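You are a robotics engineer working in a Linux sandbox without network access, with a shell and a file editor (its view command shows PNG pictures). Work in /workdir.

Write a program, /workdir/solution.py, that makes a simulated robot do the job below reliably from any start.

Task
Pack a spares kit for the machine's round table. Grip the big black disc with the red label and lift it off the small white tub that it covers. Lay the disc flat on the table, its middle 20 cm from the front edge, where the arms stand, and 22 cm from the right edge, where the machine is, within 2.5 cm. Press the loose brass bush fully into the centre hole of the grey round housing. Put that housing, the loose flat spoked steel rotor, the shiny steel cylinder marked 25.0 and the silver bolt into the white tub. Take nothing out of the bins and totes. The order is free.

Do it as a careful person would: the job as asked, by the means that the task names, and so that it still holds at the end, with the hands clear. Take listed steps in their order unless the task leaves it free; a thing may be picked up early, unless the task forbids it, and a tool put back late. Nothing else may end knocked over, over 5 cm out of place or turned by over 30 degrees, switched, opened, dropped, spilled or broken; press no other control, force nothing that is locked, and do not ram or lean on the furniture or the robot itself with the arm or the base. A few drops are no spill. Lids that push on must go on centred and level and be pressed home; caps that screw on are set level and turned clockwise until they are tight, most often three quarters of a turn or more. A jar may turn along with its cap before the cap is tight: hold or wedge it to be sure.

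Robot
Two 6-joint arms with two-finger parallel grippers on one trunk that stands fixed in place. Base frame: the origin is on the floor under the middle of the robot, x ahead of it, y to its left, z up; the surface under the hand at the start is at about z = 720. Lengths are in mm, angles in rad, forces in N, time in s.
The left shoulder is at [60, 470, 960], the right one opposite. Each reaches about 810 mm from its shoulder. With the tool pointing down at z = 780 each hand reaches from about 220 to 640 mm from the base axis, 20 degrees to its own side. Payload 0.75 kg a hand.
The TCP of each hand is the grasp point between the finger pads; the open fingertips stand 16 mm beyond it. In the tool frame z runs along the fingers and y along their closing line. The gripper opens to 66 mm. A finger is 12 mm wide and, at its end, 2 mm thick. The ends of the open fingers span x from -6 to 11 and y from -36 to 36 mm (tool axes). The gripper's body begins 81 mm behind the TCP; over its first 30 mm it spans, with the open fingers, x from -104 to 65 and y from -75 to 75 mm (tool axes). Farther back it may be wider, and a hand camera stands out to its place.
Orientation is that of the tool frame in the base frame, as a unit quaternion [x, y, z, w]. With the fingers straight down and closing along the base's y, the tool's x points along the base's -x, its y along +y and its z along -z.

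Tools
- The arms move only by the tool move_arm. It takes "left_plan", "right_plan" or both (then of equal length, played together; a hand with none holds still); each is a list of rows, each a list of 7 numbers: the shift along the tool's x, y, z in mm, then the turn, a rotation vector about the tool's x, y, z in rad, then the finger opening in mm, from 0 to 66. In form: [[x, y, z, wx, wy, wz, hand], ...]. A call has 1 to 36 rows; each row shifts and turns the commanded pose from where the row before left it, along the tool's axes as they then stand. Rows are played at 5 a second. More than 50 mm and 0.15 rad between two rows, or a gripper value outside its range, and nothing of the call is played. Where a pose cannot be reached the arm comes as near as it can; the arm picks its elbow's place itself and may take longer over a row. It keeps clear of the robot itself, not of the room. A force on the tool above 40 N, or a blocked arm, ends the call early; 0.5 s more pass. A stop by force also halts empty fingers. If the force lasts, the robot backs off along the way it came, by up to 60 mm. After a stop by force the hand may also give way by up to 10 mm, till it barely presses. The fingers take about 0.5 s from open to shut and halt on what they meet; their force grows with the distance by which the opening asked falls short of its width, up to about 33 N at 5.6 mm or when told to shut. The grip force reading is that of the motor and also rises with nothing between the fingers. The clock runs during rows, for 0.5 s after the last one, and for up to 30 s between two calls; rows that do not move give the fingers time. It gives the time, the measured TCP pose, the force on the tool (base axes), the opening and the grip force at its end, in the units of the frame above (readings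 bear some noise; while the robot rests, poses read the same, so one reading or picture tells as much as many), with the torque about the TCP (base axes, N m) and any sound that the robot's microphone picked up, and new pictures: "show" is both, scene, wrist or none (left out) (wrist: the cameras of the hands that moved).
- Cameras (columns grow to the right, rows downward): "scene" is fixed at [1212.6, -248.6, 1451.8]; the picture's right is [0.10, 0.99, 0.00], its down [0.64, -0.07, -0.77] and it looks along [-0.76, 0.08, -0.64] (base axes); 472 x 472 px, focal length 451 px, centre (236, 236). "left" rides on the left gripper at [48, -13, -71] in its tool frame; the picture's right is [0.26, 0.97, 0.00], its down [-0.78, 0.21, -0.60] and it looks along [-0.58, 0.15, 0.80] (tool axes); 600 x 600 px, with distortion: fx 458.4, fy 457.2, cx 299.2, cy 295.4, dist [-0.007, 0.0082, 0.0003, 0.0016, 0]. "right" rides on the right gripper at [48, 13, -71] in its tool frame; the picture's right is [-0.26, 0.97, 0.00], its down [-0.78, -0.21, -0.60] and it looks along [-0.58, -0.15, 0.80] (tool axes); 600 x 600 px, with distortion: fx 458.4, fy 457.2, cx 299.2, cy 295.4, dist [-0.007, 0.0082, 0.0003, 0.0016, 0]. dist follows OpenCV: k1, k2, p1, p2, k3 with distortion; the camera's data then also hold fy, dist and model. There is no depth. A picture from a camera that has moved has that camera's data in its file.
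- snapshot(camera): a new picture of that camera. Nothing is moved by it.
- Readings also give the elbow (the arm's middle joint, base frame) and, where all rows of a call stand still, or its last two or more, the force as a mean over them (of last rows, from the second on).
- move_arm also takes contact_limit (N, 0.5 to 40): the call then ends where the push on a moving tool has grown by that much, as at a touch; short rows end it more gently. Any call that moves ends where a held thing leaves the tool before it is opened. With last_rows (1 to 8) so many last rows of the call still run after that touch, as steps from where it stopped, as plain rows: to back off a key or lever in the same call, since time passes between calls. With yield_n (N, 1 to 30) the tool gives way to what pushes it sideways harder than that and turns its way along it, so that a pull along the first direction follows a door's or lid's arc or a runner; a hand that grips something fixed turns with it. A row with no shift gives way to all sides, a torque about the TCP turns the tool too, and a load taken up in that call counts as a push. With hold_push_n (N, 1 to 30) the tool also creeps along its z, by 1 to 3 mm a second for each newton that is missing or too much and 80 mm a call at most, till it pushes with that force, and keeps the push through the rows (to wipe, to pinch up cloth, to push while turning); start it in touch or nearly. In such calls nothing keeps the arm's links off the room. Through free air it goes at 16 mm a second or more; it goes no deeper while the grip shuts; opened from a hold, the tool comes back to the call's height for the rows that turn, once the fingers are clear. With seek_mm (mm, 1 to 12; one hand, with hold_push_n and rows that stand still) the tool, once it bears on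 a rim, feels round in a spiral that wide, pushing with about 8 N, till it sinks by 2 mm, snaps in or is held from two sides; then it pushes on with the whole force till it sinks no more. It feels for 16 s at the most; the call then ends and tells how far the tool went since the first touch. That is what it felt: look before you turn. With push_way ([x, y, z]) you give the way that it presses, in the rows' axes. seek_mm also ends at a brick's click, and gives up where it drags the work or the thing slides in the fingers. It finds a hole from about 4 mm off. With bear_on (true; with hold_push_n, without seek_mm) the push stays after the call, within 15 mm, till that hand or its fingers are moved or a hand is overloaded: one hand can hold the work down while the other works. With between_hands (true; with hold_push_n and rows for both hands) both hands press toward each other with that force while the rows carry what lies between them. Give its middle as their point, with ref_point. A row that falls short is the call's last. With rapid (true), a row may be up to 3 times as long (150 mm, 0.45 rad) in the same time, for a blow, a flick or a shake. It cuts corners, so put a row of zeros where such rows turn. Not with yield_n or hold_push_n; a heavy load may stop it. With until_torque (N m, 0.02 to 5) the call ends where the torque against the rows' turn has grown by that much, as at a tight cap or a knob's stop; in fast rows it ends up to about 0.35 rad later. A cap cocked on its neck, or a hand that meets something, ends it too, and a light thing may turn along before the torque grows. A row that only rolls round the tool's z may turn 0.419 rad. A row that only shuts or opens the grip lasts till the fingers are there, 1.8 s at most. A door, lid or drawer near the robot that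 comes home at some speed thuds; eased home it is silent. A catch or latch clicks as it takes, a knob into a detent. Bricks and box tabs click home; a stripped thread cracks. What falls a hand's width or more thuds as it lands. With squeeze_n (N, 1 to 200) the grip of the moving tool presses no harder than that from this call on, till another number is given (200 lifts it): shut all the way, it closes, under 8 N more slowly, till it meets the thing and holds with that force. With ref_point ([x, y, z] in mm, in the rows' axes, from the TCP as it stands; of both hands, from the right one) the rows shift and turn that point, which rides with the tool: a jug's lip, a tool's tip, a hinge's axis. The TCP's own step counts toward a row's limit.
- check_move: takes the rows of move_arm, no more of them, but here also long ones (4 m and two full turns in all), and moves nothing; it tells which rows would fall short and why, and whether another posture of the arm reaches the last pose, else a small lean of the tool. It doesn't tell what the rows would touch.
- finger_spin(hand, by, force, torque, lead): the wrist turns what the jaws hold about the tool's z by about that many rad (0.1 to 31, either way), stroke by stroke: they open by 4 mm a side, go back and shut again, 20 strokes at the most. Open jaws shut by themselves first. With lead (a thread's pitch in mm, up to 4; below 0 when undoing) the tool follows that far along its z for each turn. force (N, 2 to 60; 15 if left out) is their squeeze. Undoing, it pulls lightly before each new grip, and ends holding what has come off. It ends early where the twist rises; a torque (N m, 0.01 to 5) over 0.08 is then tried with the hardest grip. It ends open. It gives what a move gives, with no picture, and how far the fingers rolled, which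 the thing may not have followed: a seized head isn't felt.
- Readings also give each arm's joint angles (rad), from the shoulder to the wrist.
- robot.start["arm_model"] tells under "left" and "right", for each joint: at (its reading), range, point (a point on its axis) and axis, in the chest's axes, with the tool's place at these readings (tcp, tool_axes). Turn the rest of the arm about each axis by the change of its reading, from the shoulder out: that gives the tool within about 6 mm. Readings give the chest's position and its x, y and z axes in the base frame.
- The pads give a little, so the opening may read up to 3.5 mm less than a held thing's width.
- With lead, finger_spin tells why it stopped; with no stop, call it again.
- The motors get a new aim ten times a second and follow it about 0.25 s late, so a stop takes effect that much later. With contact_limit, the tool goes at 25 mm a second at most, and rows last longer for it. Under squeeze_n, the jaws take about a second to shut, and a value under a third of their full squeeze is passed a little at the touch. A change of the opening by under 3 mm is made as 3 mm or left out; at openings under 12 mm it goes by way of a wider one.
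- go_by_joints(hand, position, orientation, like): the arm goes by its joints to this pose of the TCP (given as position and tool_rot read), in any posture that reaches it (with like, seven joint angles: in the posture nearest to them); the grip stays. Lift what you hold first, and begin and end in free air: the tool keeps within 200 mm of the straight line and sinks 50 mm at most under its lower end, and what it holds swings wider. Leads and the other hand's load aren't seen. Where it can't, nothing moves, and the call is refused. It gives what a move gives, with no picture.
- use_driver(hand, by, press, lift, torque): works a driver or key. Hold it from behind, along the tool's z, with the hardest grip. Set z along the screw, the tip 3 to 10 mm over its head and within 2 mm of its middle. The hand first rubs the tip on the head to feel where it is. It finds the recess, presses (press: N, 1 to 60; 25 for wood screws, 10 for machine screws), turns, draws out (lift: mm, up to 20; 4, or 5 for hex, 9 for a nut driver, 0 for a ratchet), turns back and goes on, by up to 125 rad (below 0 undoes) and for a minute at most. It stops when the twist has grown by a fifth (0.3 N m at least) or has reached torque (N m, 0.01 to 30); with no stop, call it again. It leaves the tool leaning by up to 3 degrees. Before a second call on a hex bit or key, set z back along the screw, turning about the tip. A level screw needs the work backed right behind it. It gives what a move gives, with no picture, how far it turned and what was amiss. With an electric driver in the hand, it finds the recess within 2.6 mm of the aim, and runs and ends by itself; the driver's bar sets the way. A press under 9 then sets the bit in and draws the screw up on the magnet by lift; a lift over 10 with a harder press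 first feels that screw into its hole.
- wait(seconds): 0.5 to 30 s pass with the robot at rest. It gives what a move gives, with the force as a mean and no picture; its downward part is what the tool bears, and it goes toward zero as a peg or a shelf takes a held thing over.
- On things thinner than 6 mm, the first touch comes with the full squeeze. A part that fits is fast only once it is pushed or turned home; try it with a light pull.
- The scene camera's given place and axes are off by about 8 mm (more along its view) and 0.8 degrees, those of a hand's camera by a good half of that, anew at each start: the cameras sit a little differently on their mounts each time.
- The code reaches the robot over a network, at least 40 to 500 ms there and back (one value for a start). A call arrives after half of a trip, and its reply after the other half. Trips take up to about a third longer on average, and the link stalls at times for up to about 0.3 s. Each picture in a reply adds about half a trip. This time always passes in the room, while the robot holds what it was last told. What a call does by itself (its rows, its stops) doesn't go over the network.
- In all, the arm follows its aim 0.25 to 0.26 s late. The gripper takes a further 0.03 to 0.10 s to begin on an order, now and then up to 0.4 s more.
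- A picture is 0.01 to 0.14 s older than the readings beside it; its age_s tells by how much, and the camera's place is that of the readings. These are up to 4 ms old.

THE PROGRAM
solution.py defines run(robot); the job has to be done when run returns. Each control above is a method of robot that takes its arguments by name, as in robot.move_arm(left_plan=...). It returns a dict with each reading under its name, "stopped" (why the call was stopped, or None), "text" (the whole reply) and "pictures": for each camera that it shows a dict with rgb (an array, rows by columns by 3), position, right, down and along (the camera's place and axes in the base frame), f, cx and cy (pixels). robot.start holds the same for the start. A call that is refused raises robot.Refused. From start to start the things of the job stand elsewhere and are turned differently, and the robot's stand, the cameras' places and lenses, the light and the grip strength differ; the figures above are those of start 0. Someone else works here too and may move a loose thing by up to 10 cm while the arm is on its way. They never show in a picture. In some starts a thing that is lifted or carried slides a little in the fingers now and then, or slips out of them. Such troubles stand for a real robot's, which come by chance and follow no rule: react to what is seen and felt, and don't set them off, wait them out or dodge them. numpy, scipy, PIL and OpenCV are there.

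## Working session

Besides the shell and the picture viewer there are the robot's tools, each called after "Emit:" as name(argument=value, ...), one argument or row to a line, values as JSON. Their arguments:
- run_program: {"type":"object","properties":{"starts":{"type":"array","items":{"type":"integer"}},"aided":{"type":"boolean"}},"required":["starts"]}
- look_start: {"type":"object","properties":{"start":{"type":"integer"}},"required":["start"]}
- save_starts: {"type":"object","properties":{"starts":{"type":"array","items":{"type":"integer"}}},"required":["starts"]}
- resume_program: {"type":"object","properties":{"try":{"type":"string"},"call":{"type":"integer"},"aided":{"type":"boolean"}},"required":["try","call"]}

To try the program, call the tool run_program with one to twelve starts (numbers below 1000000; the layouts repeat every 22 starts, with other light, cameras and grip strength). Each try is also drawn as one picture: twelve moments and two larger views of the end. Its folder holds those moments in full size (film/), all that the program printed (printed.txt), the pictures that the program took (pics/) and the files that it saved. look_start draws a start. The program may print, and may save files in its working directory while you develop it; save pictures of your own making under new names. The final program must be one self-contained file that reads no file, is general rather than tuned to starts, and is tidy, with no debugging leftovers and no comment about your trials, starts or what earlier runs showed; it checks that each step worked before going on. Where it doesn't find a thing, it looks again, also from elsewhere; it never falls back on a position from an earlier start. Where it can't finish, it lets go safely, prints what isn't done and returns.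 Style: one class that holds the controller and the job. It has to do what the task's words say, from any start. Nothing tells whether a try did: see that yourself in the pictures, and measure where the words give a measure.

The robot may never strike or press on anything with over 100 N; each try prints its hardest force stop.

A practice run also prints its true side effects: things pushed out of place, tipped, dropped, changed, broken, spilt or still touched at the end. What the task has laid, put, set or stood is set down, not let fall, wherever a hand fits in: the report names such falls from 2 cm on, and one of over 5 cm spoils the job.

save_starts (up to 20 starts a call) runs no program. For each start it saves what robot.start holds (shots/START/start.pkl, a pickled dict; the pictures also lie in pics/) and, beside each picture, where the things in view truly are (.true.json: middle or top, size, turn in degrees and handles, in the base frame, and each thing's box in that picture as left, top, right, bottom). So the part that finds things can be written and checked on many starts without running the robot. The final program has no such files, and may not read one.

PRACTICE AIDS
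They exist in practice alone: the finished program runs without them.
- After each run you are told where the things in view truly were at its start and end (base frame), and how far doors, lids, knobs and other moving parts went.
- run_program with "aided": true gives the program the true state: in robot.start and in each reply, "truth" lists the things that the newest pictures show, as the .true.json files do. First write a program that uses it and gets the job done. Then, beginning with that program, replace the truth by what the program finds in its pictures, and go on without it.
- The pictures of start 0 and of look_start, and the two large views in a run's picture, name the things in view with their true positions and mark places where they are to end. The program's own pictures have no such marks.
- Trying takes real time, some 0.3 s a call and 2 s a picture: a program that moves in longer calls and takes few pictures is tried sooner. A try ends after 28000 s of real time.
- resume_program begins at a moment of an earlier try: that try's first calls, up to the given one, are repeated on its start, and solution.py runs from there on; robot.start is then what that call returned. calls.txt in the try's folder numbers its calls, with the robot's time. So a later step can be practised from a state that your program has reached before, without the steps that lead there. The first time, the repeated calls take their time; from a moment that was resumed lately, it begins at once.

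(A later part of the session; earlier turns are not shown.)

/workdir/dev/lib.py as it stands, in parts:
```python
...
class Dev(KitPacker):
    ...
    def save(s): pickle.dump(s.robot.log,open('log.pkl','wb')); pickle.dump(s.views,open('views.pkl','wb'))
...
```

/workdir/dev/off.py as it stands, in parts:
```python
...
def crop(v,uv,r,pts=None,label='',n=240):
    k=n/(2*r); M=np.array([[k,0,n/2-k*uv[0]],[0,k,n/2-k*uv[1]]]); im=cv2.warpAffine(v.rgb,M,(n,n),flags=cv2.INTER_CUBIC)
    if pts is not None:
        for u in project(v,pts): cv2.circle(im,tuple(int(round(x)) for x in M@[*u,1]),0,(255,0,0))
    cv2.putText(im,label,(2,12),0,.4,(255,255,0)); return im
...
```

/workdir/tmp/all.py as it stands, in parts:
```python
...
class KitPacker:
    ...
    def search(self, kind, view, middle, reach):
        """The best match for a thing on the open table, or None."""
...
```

```bash
cd /workdir && python3 -c "
from PIL import Image
ims=[Image.open(f'runs/049_start446/pics/{n}_left.png').crop((150,150,450,450)).resize((600,600),Image.LANCZOS) for n in ['080','085','088','090']]
ims2=[Image.open(f'runs/049_start446/pics/{n}_left.png').crop((150,150,450,450)).resize((600,600),Image.LANCZOS) for n in ['094','096']]
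o=Image.new('RGB',(1800,1200))
for i,m in enumerate(ims+ims2): o.paste(m,((i%3)*600,(i//3)*600))
o.save('tmp/v446.png')
"; cat src/f_seeing.py
```

```text
    # ------------------------------------------------------------ seeing

    def take_view(self, arm):
        view = make_view(self.robot.snapshot(camera=arm.hand)["pictures"][arm.hand])
        view.arm, view.q, view.sightings = arm, arm.q, {}
        view.gap, view.load = arm.gap, [arm.held.corners] if arm.held and arm.held.kind != "bush" else []
        self.shots.append(Record(arm=arm, q=arm.q, sightings=view.sightings))
        self.place_view(view)
        return view

    def place_view(self, view):
        """Gives a view the place of its camera, as well as that is known by now."""
        view.p, view.rot = view.arm.camera_p, view.arm.camera_rot
        fingers = [np.vstack([finger_corners(view.gap, side, back) for back in (0, 62)]) for side in (-1, 1)]
        view.free = unhidden(view, fingers + view.load)
        view.p, view.rot = camera_pose(view.arm, view.q)

    def view_from(self, arm, eye, yaw, lean):
        rot = tool_down(*np.radians([yaw, lean]))
        self.set_opening(arm, OPEN)
        self.travel(arm, eye - rot @ arm.camera_p, rot)
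        return self.take_view(arm)

    def look_at(self, arms, point, distance, aside=0.0):
        """A view of a point between the open fingers, from as steeply above as an arm reaches."""
        options = []
        for arm in arms:
            for lean in np.arange(-0.45, 0.5, 0.1):
                rot = tool_down(bearing(point - arm.shoulder) + aside, lean)
                p = point - rot @ (arm.camera_p + distance * arm.camera_rot @ [0, 0.33 if arm.held else -0.15, 1])
                options.append(Record(arm=arm, p=p, rot=rot, cost=2 * lean + 0.5 * arm.parked))
        pose = self.easiest(options, OPEN, self.obstacles(), 20.0)
        if pose is None:
            return None
        self.set_opening(pose.arm, OPEN)
        self.travel(pose.arm, pose.p, pose.rot)
        return self.take_view(pose.arm)

    def find_mount(self, arm, views):
        """Corrects a camera's place on its hand, from the fingers against the brightest backgrounds."""
        view = Record(**vars(views[0]))
        view.p, view.rot = arm.camera_p, arm.camera_rot
        view.grey = np.max([np.minimum(v.grey, 1.0) for v in views], axis=0)
        view.smooth = np.max([np.minimum(v.smooth, 1.0) for v in views], axis=0)
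        mount = fit_mount(view, views[0].gap)
        self.log('mount', arm.hand, mount)
        if mount.merit < 0.5:
            raise Setback(f"the {arm.hand} fingers don't show clearly")
        arm.camera_p = arm.camera_p + mount.shift

    def note(self, view, seen, level, stray):
        """Records a sighting of a thing whose foot is at level. Over stray from its mark, it gets a new one."""
        known, top = self.things.get(seen.kind), SHAPES[seen.kind].top
        if seen.cov is not None:
            sight = seen.base + top * UP - view.p
            along = 0.7 / (SHAPES[seen.kind].radius * seen.scale) + seen.doubt
            seen.cov = seen.cov + np.outer(sight, sight) * along ** 2 + np.eye(3) * (0.1 + 0.3 / seen.scale) ** 2
            slack = 9.0 if seen.kind == "bush" else 1.0  # the bush's grip needs its height as the hand sees it
            seen.base = seen.base + seen.cov[2] / (seen.cov[2, 2] + slack) * (level - seen.base[2])
        moved = known is None or known.mark is None or span(known.mark.xy, seen.base) > stray
        seen.mark, seen.level = Record(xy=seen.base[:2].copy(), anchor=None) if moved else known.mark, level
        if seen.cov is not None:
            view.sightings[seen.kind] = Record(sight=sight @ view.rot, cov=view.rot.T @ seen.cov @ view.rot,
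                                               mark=seen.mark, height=level + top)
        if seen.kind == "tub":
            shoulder = min((arm.shoulder for arm in self.arms.values()), key=lambda at: span(at, seen.base))
            axis = known.yaw if self.uncovered else bearing(seen.base - shoulder)
            seen.yaw = axis + wrap(seen.yaw - axis, np.pi / 2)
        self.things[seen.kind] = seen

    def calibrate(self, rough=False):
        """Finds the arms' errors with which all sightings of each thing agree, on the table top."""
        shots = [shot for shot in self.shots if shot.sightings]
        marks = list({id(s.mark): s.mark for shot in shots for s in shot.sightings.values()}.values())
        column = {id(mark): 24 + 2 * k for k, mark in enumerate(marks)}
        spreads = [1e3 if mark.anchor is None else 2.0 for mark in marks]
        weights = np.r_[ERROR_SPREAD, ERROR_SPREAD, np.repeat(spreads, 2)] ** -2.0
        for patience in (100, 30, 10, 5, 3, 2.5) if rough else (4, 3, 2.5):
            errors = np.concatenate([self.arms[hand].errors for hand in HANDS]
                                    + [m.xy - (m.xy if m.anchor is None else m.anchor) for m in marks])
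            normal, pull = np.diag(weights), -weights * errors
            for shot in shots:
                count, first = len(shot.sightings), 12 * HANDS.index(shot.arm.hand)
                jac, miss, cov = np.zeros((3 * count, len(errors))), np.zeros(3 * count), np.zeros((3 * count,) * 2)
                for k, s in enumerate(shot.sightings.values()):
                    rows, at = slice(3 * k, 3 * k + 3), column[id(s.mark)]
                    sight, jac[rows, first:first + 12], jac[rows, at:at + 2] = sight_of(
                        shot.arm, shot.q, np.r_[s.mark.xy, s.height])
                    miss[rows] = s.sight - sight
                    noise = JOINT_NOISE * jac[rows, first:first + 6]
                    own = s.cov + noise @ noise.T
                    excess = miss[rows] @ np.linalg.solve(own, miss[rows]) / patience ** 2
                    cov[rows, rows] = s.cov + max(excess - 1, 0) * own
                noise = JOINT_NOISE * jac[:, first:first + 6]
                weighted = np.linalg.solve(cov + noise @ noise.T, jac).T
                normal, pull = normal + weighted @ jac, pull + weighted @ miss
            change = np.linalg.solve(normal, pull)
            for k, hand in enumerate(HANDS):
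                self.arms[hand].errors += change[12 * k:12 * k + 12]
            for mark in marks:
                mark.xy += change[column[id(mark)]:][:2]
        self.take_readings(self.reply)

    def take_bearings(self, view, but):
        """Improves the arms' errors by the known things that a view shows."""
        for kind, thing in list(self.things.items()):
            if kind not in ("bolt", but) and thing.mark and not self.holder(kind):
                seen = detect(view, kind, np.r_[thing.base[:2], thing.level], STRAY)
                if seen:
                    self.note(view, seen, thing.level, STRAY)
        self.calibrate()
        self.place_view(view)

    def spot(self, kind, view, reach, middle=None):
        """Whether a view shows a thing within reach of its last place; the sighting is recorded."""
        if view is None:
            return False
        if middle is None:
            middle = np.r_[self.things[kind].base[:2], self.things[kind].level]
        seen = self.search(kind, view, middle, reach)
        self.log_seen(kind, seen, view)
        if seen is not None:
            self.accept(view, seen, middle[2])
        return seen is not None

    def confirm(self, kind, view):
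        """Whether as much of a thing's outline as shows is about at its place, which is set right by it."""
        thing = self.things[kind]
        seen = trace(view, kind, thing.base, thing.yaw, 14.0)
        self.log_seen(kind, seen, view)
        if seen is not None:
            self.accept(view, seen, thing.level)
        return seen is not None

    def accept(self, view, seen, level):
        """Records a sighting, improves the arms' errors by it, and places it anew by them."""
        eye, eye_rot, first = view.p, view.rot, Record(**vars(seen))
        self.note(view, first, level, STRAY)
        self.take_bearings(view, seen.kind)
        seen.base = view.p + view.rot @ ((seen.base - eye) @ eye_rot)
        if seen.cov is None:
            seen.base = seen.base + (view.p - seen.base) * (level - seen.base[2]) / (view.p - seen.base)[2]
        self.note(view, seen, level, STRAY)
        self.log('      ->', seen.base)

    def search(self, kind, view, middle, reach):
        """The best match for a thing on the open table, or None."""
        if kind == "bolt":
            others = [corners_of(thing) for other, thing in self.things.items() if other != kind
                      and (thing.base - view.p) @ view.rot[:, 2] > 50 and not self.holder(other)]
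            seen = find_bolt(Record(**{**vars(view), "free": view.free * unhidden(view, others)}), middle, reach,
                             lambda points: self.inside(points) > 6)
        else:
            seen = detect(view, kind, middle, reach)
        if seen and beside(seen.base[None], self.fixtures).min() > 5 and (
                self.front is None or self.inside(seen.base) > 0):
            return seen
        return None

    def inside(self, points):
        """How far points lie within the table's front and right edges."""
        return np.minimum(*[(edge.point - points) @ edge.normal for edge in (self.front, self.right)])

    def seek(self, kind, level=TABLE):
        """Looks for a thing round its last place, then all over the table; the view of it, or None."""
        arms = [arm for arm in self.arms.values() if arm.held] or list(self.arms.values())
        if kind in self.things:
            top = self.things[kind].base + SHAPES[kind].top * UP
            for distance, aside in ((280, 0.0), (330, 0.7), (330, -0.7)):
                view = self.look_at(arms, top, distance, aside)
                if self.spot(kind, view, 130.0):
                    return view
            level = self.things[kind].level
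        for arm in arms:
            for pose in SURVEY[arm.hand][:4]:
                view = self.view_from(arm, *pose)
                if self.spot(kind, view, 400.0, np.array([450, 0, level])):
                    return view
        return None

    def find(self, kind, level=TABLE):
        view = self.seek(kind, level)
        if view is None:
            raise Setback(f"the {kind} is nowhere to be seen")
        return view

    def find_fallen_disc(self):
        """The disc as it has come to lie if that is askew; else None, and its place is recorded."""
        last = self.things["disc"].base
        for distance, aside in ((300, 0.0), (340, 0.7), (340, -0.7)):
            view = self.look_at(self.arms.values(), at_height(last, 80), distance, aside)
            seen = view and detect_askew(view, at_height(last, 30), 160.0)
            self.log_seen("disc", seen, view)
            if seen:
                height, tilt = seen.base[2] - TABLE, np.linalg.norm(seen.tilt)
                rest = COVER_HEIGHT * (height > COVER_HEIGHT / 2)
                askew = tilt > 0.07 or abs(height - rest) > 8
                self.things["disc"] = set_at(seen, at_height(seen.base, height + 90 * tilt if askew else rest))
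                return seen if askew else None
        self.find("disc")
        return None

    def gather(self, kind, views, rough):
        """Records the sightings of a thing at the place on which most of these views agree."""
        level, stray = TABLE + COVER_HEIGHT * (kind == "disc"), 90.0 if rough else 30.0
        middle, reach = (self.things[kind].mark.xy, 30) if not rough and kind in self.things else ((450, 0), 400)
        found = [(view, seen) for view in views if (seen := detect(view, kind, np.r_[middle, level], reach, rough))]
        groups = [[(view, other) for view, other in found if span(other.base, seen.base) < 90] for _, seen in found]
        for view, seen in max(groups, key=lambda group: sum(seen.fit for _, seen in group), default=[]):
            self.note(view, seen, level, stray)

    def survey(self):
        """Measures the arms' errors and maps the table."""
        views = []
        for arm in self.arms.values():
            self.go_to_joints(arm, arm.q)
        for hand, poses in SURVEY.items():
            own = [self.view_from(self.arms[hand], *pose) for pose in poses]
            self.find_mount(self.arms[hand], own)
            views += own
        for rough in (True, False):
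            for view in views:
                self.place_view(view)
                view.sightings.clear()
            for kind in ("disc", "housing", "bush", "cylinder", "rotor"):
                self.gather(kind, views, rough)
            if len(self.things) < 3:
                raise Setback("too few things are in sight")
            self.calibrate(rough)
        for thing in self.things.values():
            thing.base, thing.mark.anchor = np.r_[thing.mark.xy, thing.level], thing.mark.xy.copy()
        for view in views:
            self.place_view(view)
        self.map_table(views)
        bolts = list(filter(None, (self.search("bolt", view, at_height((450, 0), 0), 400) for view in views)))
        if bolts:
            self.note(None, max(bolts, key=lambda seen: seen.fit), TABLE, 0.0)
        self.log_things()

    def map_table(self, views):
        """Finds the table's edges, the row of bins behind the things, and what else lies about."""
        if "disc" not in self.things:
            self.find("disc", TABLE + COVER_HEIGHT)
        disc = self.things["disc"].base
        front = self.find_edge(views[4], FRONT_VIEWS, at_height((disc[0], -200), 0), np.pi, 200)
        self.right = self.find_edge(views[0], RIGHT_VIEWS, at_height((front.point[0] + 150, -250), 0), -np.pi / 2, 130)
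        self.front = front
        self.place_goal()
        points, brightest, usual = table_levels(views)
        flat = points.reshape(-1, 3)
        bare = (self.inside(flat) > 15) & (np.linalg.norm(flat[:, :2] - disc[:2], axis=1) > 175)
        bare &= beside(flat, np.vstack([columns_of(t) for t in self.things.values()])).min(1) > 12
        bare = bare.reshape(usual.shape)

        def patches(mask):
            return cv2.morphologyEx((mask & bare).astype(np.uint8), cv2.MORPH_OPEN, np.ones((5, 5))) > 0

        bins = patches(brightest < 0.5) & (points[..., 0] > disc[0]) & (np.abs(points[..., 1] - disc[1]) < 450)
        back = points[bins][:, 0].min(initial=950.0)
        self.fixtures = np.array([PLATFORM, [back + FAR, 0, FAR, BIN_HEIGHT]])
        clutter = patches(usual < 0.74) & (points[..., 0] < back)
        rims = points[clutter & (cv2.erode(clutter.astype(np.uint8), np.ones((3, 3))) == 0)]
        self.clutter = np.c_[rims[:, :2], np.tile([2.0, CLUTTER_HEIGHT], (len(rims), 1))]
        self.log('back', back, 'clutter', len(rims))

    def find_edge(self, view, poses, inside, outward, width):
        edge = table_edge(view, inside, outward, width)
        for pose in poses:
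            edge = edge or table_edge(self.view_from(self.arms["right"], *pose), inside, outward, width)
        if edge is None:
            raise Setback("an edge of the table is nowhere to be seen")
        return place_edge(edge)

    def place_goal(self):
        """Finds the place for the disc from the table's edges."""
        front, right = place_edge(self.front), place_edge(self.right)
        distances = [front.point @ front.normal - FROM_FRONT, right.point @ right.normal - FROM_RIGHT]
        self.goal = at_height(np.linalg.solve([front.normal[:2], right.normal[:2]], distances), 0)
        self.log('goal', self.goal, 'disc', self.things["disc"].base)
```

View /workdir/tmp/v446.png

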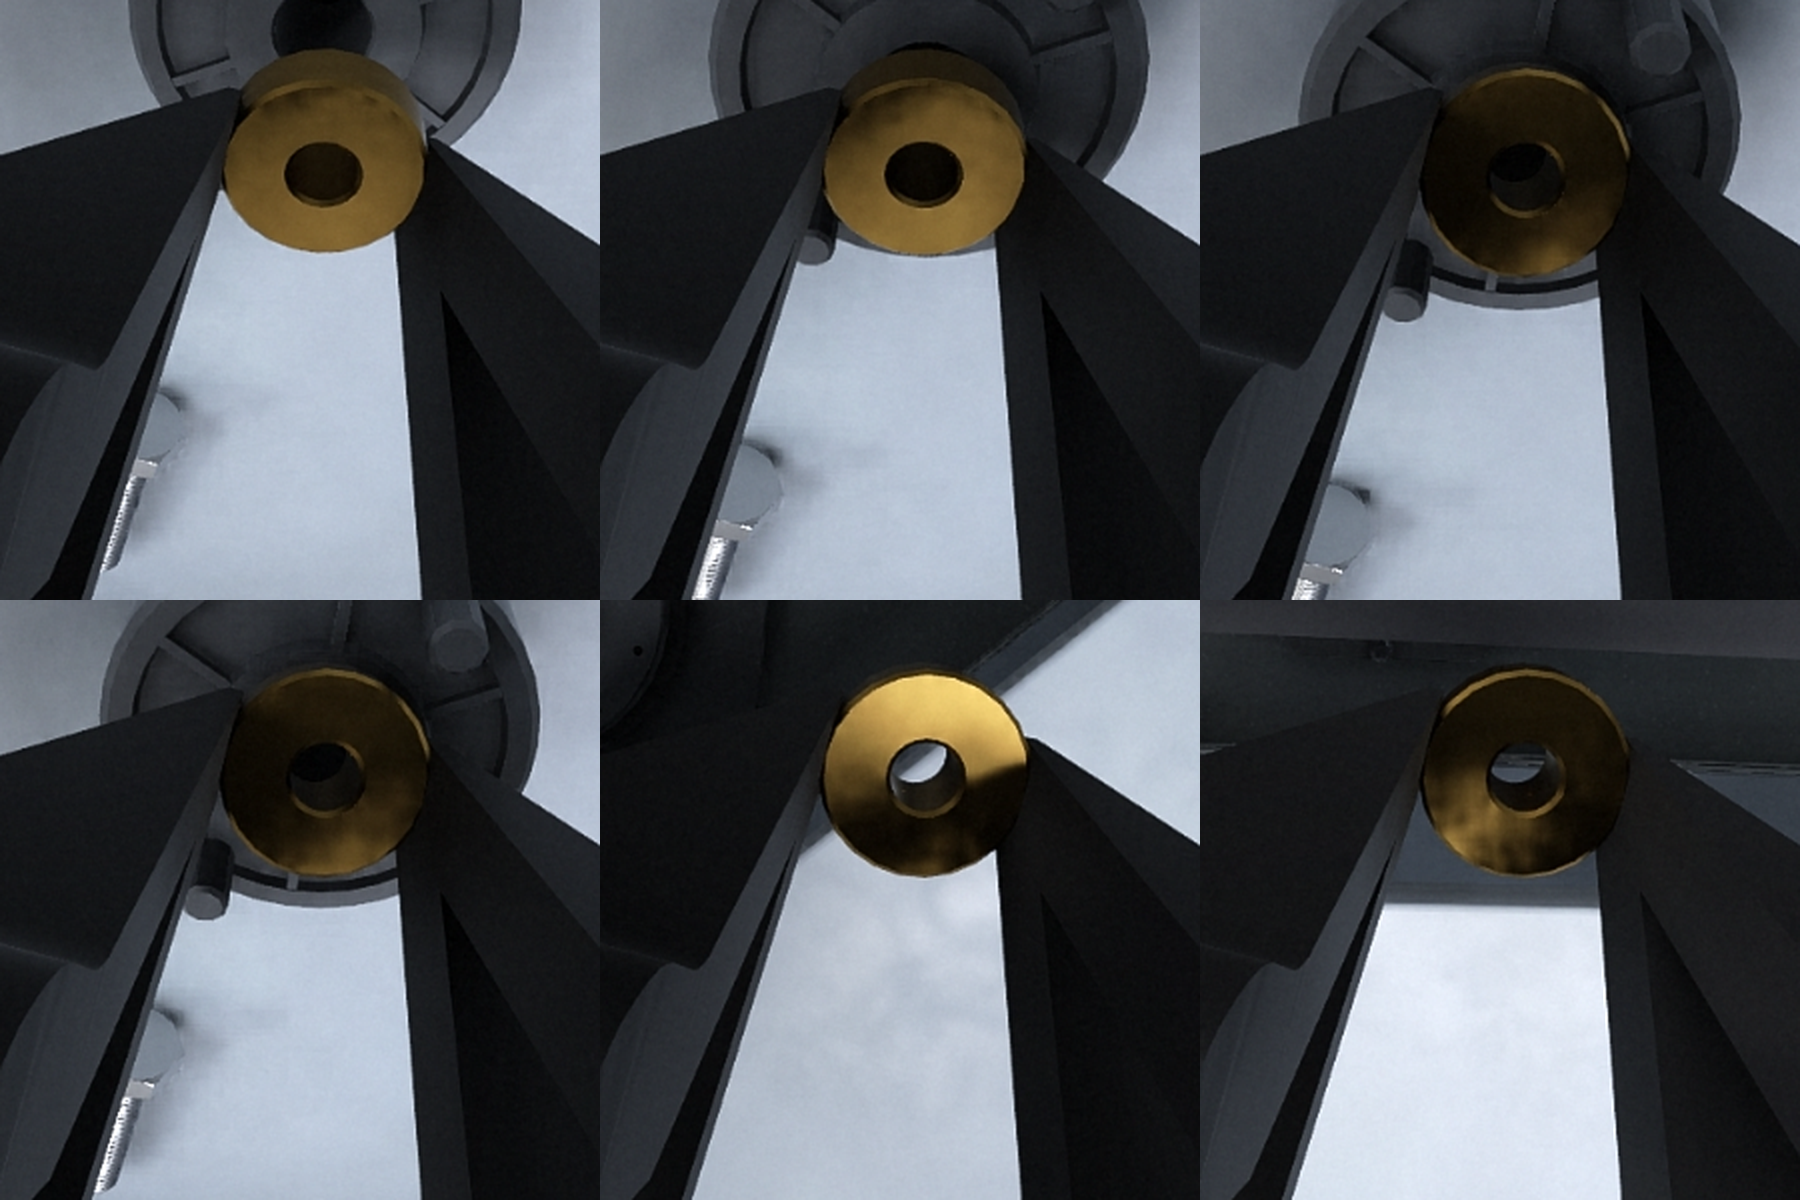

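```bash
cd /workdir && cat src/b_vision.py
```

```text
# ---------------------------------------------------------------- outlines

# Round things: the height of the face that is matched, the outer radius, and the circles that
# show as (radius, height, side); side 1 is the half toward the camera, -1 the other, 0 all.
HOUSING = [(24, 21, -1), (23.2, 21.8, 1), (24, 0.5, 1), (20.5, 22, 0), (12.2, 22, 1)]
DISC_CONTOUR = [(90, 45.5, -1), (90, 0, 1)]
DISC_FACE = [(90, 45.5, 1), (11.8, 56, 0), (5.5, 56, 0)]
SHAPES = {
    "disc": Record(top=46.0, radius=90.0, circles=[(90, 45.5, -1), (90, 45.5, 1), (90, 0, 1)]),
    "housing": Record(top=22.0, radius=24.0, circles=HOUSING + [(6.1, 22, 0)]),
    "bushed housing": Record(top=22.0, radius=24.0, circles=HOUSING + [(10.2, 28.9, 0), (3.8, 29, 0)]),
    "bush": Record(top=13.0, radius=10.5, circles=[(10.2, 12.9, 0), (3.8, 13, 0)]),
    "cylinder": Record(top=25.0, radius=24.0, circles=[(23.9, 24.8, -1), (23.9, 24.8, 1)]),
    "rotor": Record(top=9.5, radius=27.0, circles=[(26.8, 9.2, -1), (21.8, 9.5, 0), (9.6, 12, -1)]),
    "bolt": Record(top=7.0, radius=30.0, circles=None),
    "tub": Record(top=60.0, radius=72.0, circles=None),
}


def segment(start, end, count):
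    """Points along a line, and its direction at each."""
    start, end = np.array(start, float), np.array(end, float)
    way = (end - start) / np.linalg.norm(end - start)
    return start + np.linspace(0.08, 0.92, count)[:, None] * (end - start), np.tile(way, (count, 1))


def joined(parts):
    return np.vstack([p for p, _ in parts]), np.vstack([t for _, t in parts])


def round_outline(circles, eye):
    parts = []
    for radius, height, side in circles:
        out = heading(np.linspace(0, 2 * np.pi, int(24 + 1.5 * radius), endpoint=False))
        points = radius * out + height * UP
        sight = eye - points
        facing = (out * sight).sum(1) / np.linalg.norm(sight, axis=1)
        shown = facing > 0.05 if side > 0 else facing < 0.05 if side < 0 else np.isfinite(facing)
        parts.append((points[shown], np.cross(UP, out[shown])))
    return joined(parts)


def tub_outline():
    parts = []
    for angle in np.arange(4) * np.pi / 2:
        out, along = heading(angle), heading(angle + np.pi / 2)
        for half in (58.7, 52.8):
            middle = half * out + 60 * UP
            parts.append(segment(middle - 48 * along, middle + 48 * along, 16))
    return joined(parts)


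def finger_corners(gap, side, back):
    """Corners of a finger's section so far behind its end: near and far inner, far and near outer."""
    near, far = TIP[0] + TIP_HALF + FLARE_NEAR * back, TIP[0] - TIP_HALF - FLARE_FAR * back
    inner, outer = gap / 2 + FLARE_IN * back, gap / 2 + TIP_THICK + FLARE_OUT * back
    return np.array([[x, side * y, TIP[2] - back]
                     for x, y in ((near, inner), (far, inner), (far, outer), (near, outer))])


def finger_outline(gap):
    parts = []
    for side in (-1, 1):
        end, root = finger_corners(gap, side, 0), finger_corners(gap, side, 30)
        for a, b in ((end[0], end[1]), (end[1], root[1]), (root[3], end[3])):
            parts.append(segment(*(a, b)[::-side], 10))
    return joined(parts)


# ---------------------------------------------------------------- edges

def image_normals(view, points, tangents):
    uv = project(view, points)
    along = project(view, points + 0.05 * tangents) - uv
    along /= np.linalg.norm(along, axis=1, keepdims=True) + 1e-9
    return uv, np.c_[along[:, 1], -along[:, 0]]


def find_edges(view, uv, normals, reach):
    """How far along each normal the nearest strong edge lies, and whether there is one."""
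    steps = np.arange(-np.ceil(reach) - 3, np.ceil(reach) + 3.1, 0.5)
    profile = sample(view.smooth, uv[:, None] + steps[None, :, None] * normals[:, None])
    slope = np.linalg.norm(profile[:, 2:] - profile[:, :-2], axis=2)
    steps = steps[1:-1]
    peak = (slope[:, 1:-1] >= slope[:, :-2]) & (slope[:, 1:-1] >= slope[:, 2:])
    off = steps[1:-1] / reach
    merit = np.sqrt(slope[:, 1:-1]) * peak * np.exp(-0.5 * off ** 2) * (np.abs(off) < 1.3)
    row, best = np.arange(len(uv)), merit.argmax(1) + 1
    a, b, c = slope[row, best - 1], slope[row, best], slope[row, best + 1]
    offset = steps[best] + 0.25 * np.clip((a - c) / np.minimum(a - 2 * b + c, -1e-9), -2, 2)
    edge, tangents = uv + offset[:, None] * normals, normals[:, ::-1] * [-1, 1]
    aslant = np.linalg.norm(sample(view.smooth, edge + tangents) - sample(view.smooth, edge - tangents), axis=1) / 2
    beside = np.minimum(slope[row, np.maximum(best - 5, 0)], slope[row, np.minimum(best + 5, len(steps) - 1)])
    return offset, (merit.max(1) > 0) & (b - beside > 1.2 * view.grain) & (aslant < 0.7 * b)


def fit_edges(view, model, x, steps, prior, reaches, usable):
    """Moves the parameters x until the model's outline lies on the picture's edges.

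    model(x) gives points and tangents, and prior is the weight that holds x where it began.
    Returns x, its covariance, and the shares of the outline that are in view and that fit.
    """
    start = x
    for reach in reaches:
        points, tangents = model(x, None)
        uv, normals = image_normals(view, points, tangents)
        offset, found = find_edges(view, uv, normals, reach)
        in_view = usable(uv, normals)
        jac = np.stack([((project(view, model(x + d, x)[0]) - uv) * normals).sum(1) / d.sum()
                        for d in np.diag(steps)], 1)
        change = np.zeros(len(x))
        for scale in (reach, reach / 2, reach / 4, reach / 4):
            miss = offset - jac @ change
            weight = (found & in_view) / (1 + (miss / max(scale, 0.6)) ** 2) ** 2
            normal = jac.T @ (jac * weight[:, None]) + prior
            change = np.linalg.solve(normal, jac.T @ (weight * offset) + prior @ (start - x))
        x = x + change
    fits = found & in_view & (np.abs(offset - jac @ change) < max(1.2, reaches[-1] / 2))
    return x, np.linalg.inv(normal), in_view.mean(), fits.sum() / max(in_view.sum(), 1)


def fit_mount(view, gap):
    """Where a camera sits in the tool frame, by the fingers' outline: a shift and its merit.

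    The view is given in the tool frame, at the camera's nominal place.
    """
    points, tangents = finger_outline(gap)
    normals = image_normals(view, points, tangents)[1]
    grid = np.mgrid[-14:14.1:0.8, -14:14.1:0.8, -14:14.1:2].reshape(3, -1).T @ view.rot.T
    uv = project(view, points[::2] - grid[:, None])
    outside, inside = (sample(view.grey, uv + s * normals[::2]) for s in (4, -4))
    shift = grid[np.clip(np.log((outside + 0.05) / (inside + 0.05)), -0.7, 0.7).mean(1).argmax()]
    shift, _, in_view, fit = fit_edges(
        view, lambda x, _: (points - x, tangents), shift, [0.1] * 3, np.eye(3) / 100, (6, 3, 2),
        lambda uv, n: (sample(view.grey, uv + 5 * n) > 0.45) & (sample(view.grey, uv - 5 * n) < 0.45))
    return Record(shift=shift, merit=in_view * fit)


def refine(view, kind, base, yaw, slack, height_slack, tilt=None, circles=None):
    """Fits a thing's outline, or these circles of it, to the picture from a guess that may be off by slack.

    Given a guess of its tilt, a turn about x and y at the middle of its top, that is fitted as well.
    """
    top, circles, count = SHAPES[kind].top * UP, circles or SHAPES[kind].circles, 4 if tilt is None else 6

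    def slant(x):
        return np.r_[x[4:], 0, 0, 0][:3]

    def model(x, seen_as):
        shown = x if seen_as is None else seen_as
        rot, shown_rot = (turn(slant(v)) @ turn(v[3] * UP) for v in (x, shown))
        eye = (view.p - shown[:3] - top) @ shown_rot + top
        points, tangents = round_outline(circles, eye) if circles else tub_outline()
        return (points - top) @ rot.T + x[:3] + top, tangents @ rot.T

    scale = view.f[0] / max((base + top - view.p) @ view.rot[:, 2], 40.0)
    last = max(1.5, 0.6 * scale)
    reaches = np.geomspace(max(slack * scale, last), last, count)
    prior = np.diag([1e-4, 1e-4, 4 / height_slack ** 2, 1e6 if circles else 1.0, 30, 30][:count])
    x, cov, in_view, fit = fit_edges(view, model, np.r_[base, yaw, () if tilt is None else tilt[:2]],
                                     ([0.1] * 3 + [0.002] * 3)[:count], prior, reaches,
                                     lambda uv, n: sample(view.free, uv) > 0.9)
    return Record(kind=kind, base=x[:3], yaw=x[3], tilt=slant(x), cov=cov[:3, :3], in_view=in_view, fit=fit,
                  scale=scale, doubt=0.008)


# ---------------------------------------------------------------- finding things

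def make_view(picture):
    """A picture prepared for matching, its colours scaled so that the table is about 1."""
    rgb = picture["rgb"].astype(np.float32)
    few = rgb[::4, ::4].reshape(-1, 3)
    bright = few[few.sum(1) >= np.percentile(few.sum(1), 70)]
    colour = rgb / np.maximum(np.median(bright, axis=0), 30)
    smooth = cv2.GaussianBlur(np.sqrt(colour + 0.05), (0, 0), 0.9)
    grey = cv2.GaussianBlur(colour.mean(2), (0, 0), 0.9)
    slope = np.linalg.norm(smooth[::4, 1::4] - smooth[::4, :-1:4], axis=2)
    return Record(colour=colour, smooth=smooth, grey=grey,
                  grain=max(float(np.median(slope[grey[::4, :-1:4] > 0.6])), 0.002) + 0.001,
                  f=np.array([picture["f"], picture.get("fy", picture["f"])]),
                  centre=np.array([picture["cx"], picture["cy"]]), dist=picture.get("dist", np.zeros(5)))


def unhidden(view, bodies):
    """1 where none of these convex bodies, each given by its corners, hides the picture."""
    free = np.ones(view.grey.shape, np.uint8)
    for corners in bodies:
        cv2.fillConvexPoly(free, cv2.convexHull(project(view, corners).round().astype(np.int32)), 0)
    return cv2.erode(free, np.ones((9, 9), np.uint8), borderValue=0).astype(np.float32)


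def plan_view(view, middle, reach, height, step):
    """The picture laid onto a level plane: rows run along x and columns along y."""
    ticks = np.arange(-reach, reach + step / 2, step)
    points = np.stack(np.broadcast_arrays(middle[0] + ticks[:, None], middle[1] + ticks, middle[2] + height), -1)
    sight = points - view.p
    uv = project(view, points).astype(np.float32)
    scale = view.f[0] / np.linalg.norm(sight, axis=2)
    steep = (-sight[..., 2] * scale / view.f[0] > 0.4) & (sight @ view.rot[:, 2] > 20)
    blur = 0.5 * step * view.f[0] / max(view.p[2] - middle[2] - height, 60)
    smooth = cv2.GaussianBlur(view.smooth, (0, 0), blur) if blur > 0.8 else view.smooth
    return Record(points=points, pixels=scale * step,
                  image=cv2.remap(smooth, uv, None, cv2.INTER_LINEAR, borderMode=cv2.BORDER_REPLICATE),
                  free=cv2.remap(view.free, uv, None, cv2.INTER_LINEAR) * steep)


def edge_field(plan, grain):
    """Direction of the edges as cos and sin of twice their angle, and their strength, at most 1."""
    gx, gy = (cv2.Sobel(plan.image, -1, *d) / 8 for d in ((0, 1), (1, 0)))
    strength = (gx * gx + gy * gy).sum(2)
    norm = plan.free / (strength + (3 * grain * np.minimum(plan.pixels, 1.5)) ** 2)
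    fields = (gx * gx - gy * gy).sum(2), 2 * (gx * gy).sum(2), strength
    return [(f * norm).astype(np.float32) for f in fields]


def outline_response(fields, points, tangents, step):
    """At each place of a plan view, how well the edges there follow this outline."""
    half = int(np.abs(points[:, :2]).max() / step) + 4
    rows, cols = (points[:, :2] / step + half).round().astype(int).T
    angle = 2 * np.arctan2(tangents[:, 0], -tangents[:, 1])
    response = 0
    for field, value in zip(fields, (np.cos(angle), np.sin(angle))):
        kernel = np.zeros((2 * half + 1,) * 2, np.float32)
        np.add.at(kernel, (rows, cols), value / len(points))
        response = response + cv2.filter2D(field, -1, cv2.GaussianBlur(kernel, (0, 0), 0.7),
                                           borderType=cv2.BORDER_CONSTANT)
    return response


def candidates(view, kind, middle, reach, sizes):
    """The places within reach of middle where the edges look most like this thing from above."""
    shape = SHAPES[kind]
    step = 3.0 if kind == "disc" else 1.5 if kind == "tub" or reach > 200 and kind != "bush" else 1.0
    plan = plan_view(view, middle, reach + shape.radius, shape.top, step)
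    fields = edge_field(plan, view.grain)
    if shape.circles:
        rings = {(r, shape.top, 0) for r, height, _ in shape.circles if abs(height - shape.top) < 3}
        tries = [(s, 0.0, round_outline([(r * s, h, 0) for r, h, _ in rings], 1e4 * UP)) for s in sizes]
    else:
        tries = [(1.0, yaw, [lines @ turn(yaw * UP).T for lines in tub_outline()])
                 for yaw in np.arange(0, np.pi / 2, np.pi / 36)]
    responses = np.array([outline_response(fields, *lines, step) for _, _, lines in tries])
    best = responses.max(0) * (np.linalg.norm(plan.points[..., :2] - middle[:2], axis=2) <= reach)
    found = []
    for _ in range(5):
        row, col = np.unravel_index(best.argmax(), best.shape)
        if best[row, col] < 0.15:
            break
        yaw = tries[responses[:, row, col].argmax()][1]
        found += [(view.p + (plan.points[row, col] - view.p) / size - shape.top * UP, yaw) for size in sizes]
        cv2.circle(best, (int(col), int(row)), int(0.6 * shape.radius / step), 0, -1)
    return found


def ring_colours(view, base, height, radii):
    """Colours on level rings round a point, where they are in view."""
    points = base + height * UP + np.array(radii)[:, None, None] * heading(np.linspace(0, 2 * np.pi, 36))
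    uv = project(view, points.reshape(-1, 3))
    colours = sample(view.colour, uv)[sample(view.free, uv) > 0.9]
    return colours if len(colours) else np.full((1, 3), np.nan)


def yellowness(colours):
    return (np.minimum(colours[..., 0], colours[..., 1]) - colours[..., 2]) / (colours.sum(-1) + 0.1)


def blueness(colours):
    return (colours[..., 2] - colours[..., 1]) / (colours.sum(-1) + 0.1)


def redness(colours):
    return (colours[..., 0] - colours[..., 1:].max(-1)) / (colours.sum(-1) + 0.1)
```

```bash
cd /workdir && cat > tmp/t80.py <<'EOF'
import glob,re,sys
n=0;tot=0
for f in sorted(glob.glob('runs/0[2-4]*_start*/out.txt')):
    L=open(f).read().split('\n')
    seq=[]
    for i,l in enumerate(L):
        m=re.search(r'see bush (\[.*?\]|NONE).*truth \(\[(.*?)\], ([\d.]+), ([-\d.]+), (\d+)\)',l)
        if m and float(m.group(3))>728:
            seq.append(int(m.group(5)))
    if seq:
        tot+=1
        if max(seq)>5: print(f,seq)
print(tot)
EOF
python3 tmp/t80.py
```

```text
runs/027_start6/out.txt [0, 0, 8, 8, 9, 9, 9, 9, 9, 9, 10, 1, 0, 3]
runs/027_start7/out.txt [3, 3, 6, 7]
runs/028_start14/out.txt [2, 2, 2, 2, 2, 4, 20, 20]
runs/034_start226/out.txt [0, 0, 0, 6, 6]
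runs/035_start233/out.txt [0, 0, 0, 1, 11, 9, 10, 0, 1, 2, 1, 1, 1, 3, 0, 0, 1, 1]
runs/035_start234/out.txt [0, 0, 2, 5, 5, 6, 5, 5, 0]
runs/036_start241/out.txt [0, 0, 1, 0, 5, 5, 6, 6, 6, 5, 5, 1, 2]
runs/038_start247/out.txt [0, 0, 0, 0, 0, 3, 3, 3, 7, 7, 7, 24, 25, 0, 0, 0, 0, 0, 0]
runs/048_start410/out.txt [0, 0, 0, 5, 4, 5, 5, 5, 6]
runs/049_start446/out.txt [0, 0, 2, 21, 22, 22, 179, 180, 154, 154, 154, 154, 154, 154, 154, 154, 154, 154, 154, 154, 154, 154, 154, 154, 154, 154, 154, 154, 154, 154, 154, 154, 154, 154, 154, 154, 154, 154, 154, 154, 154]
122
```

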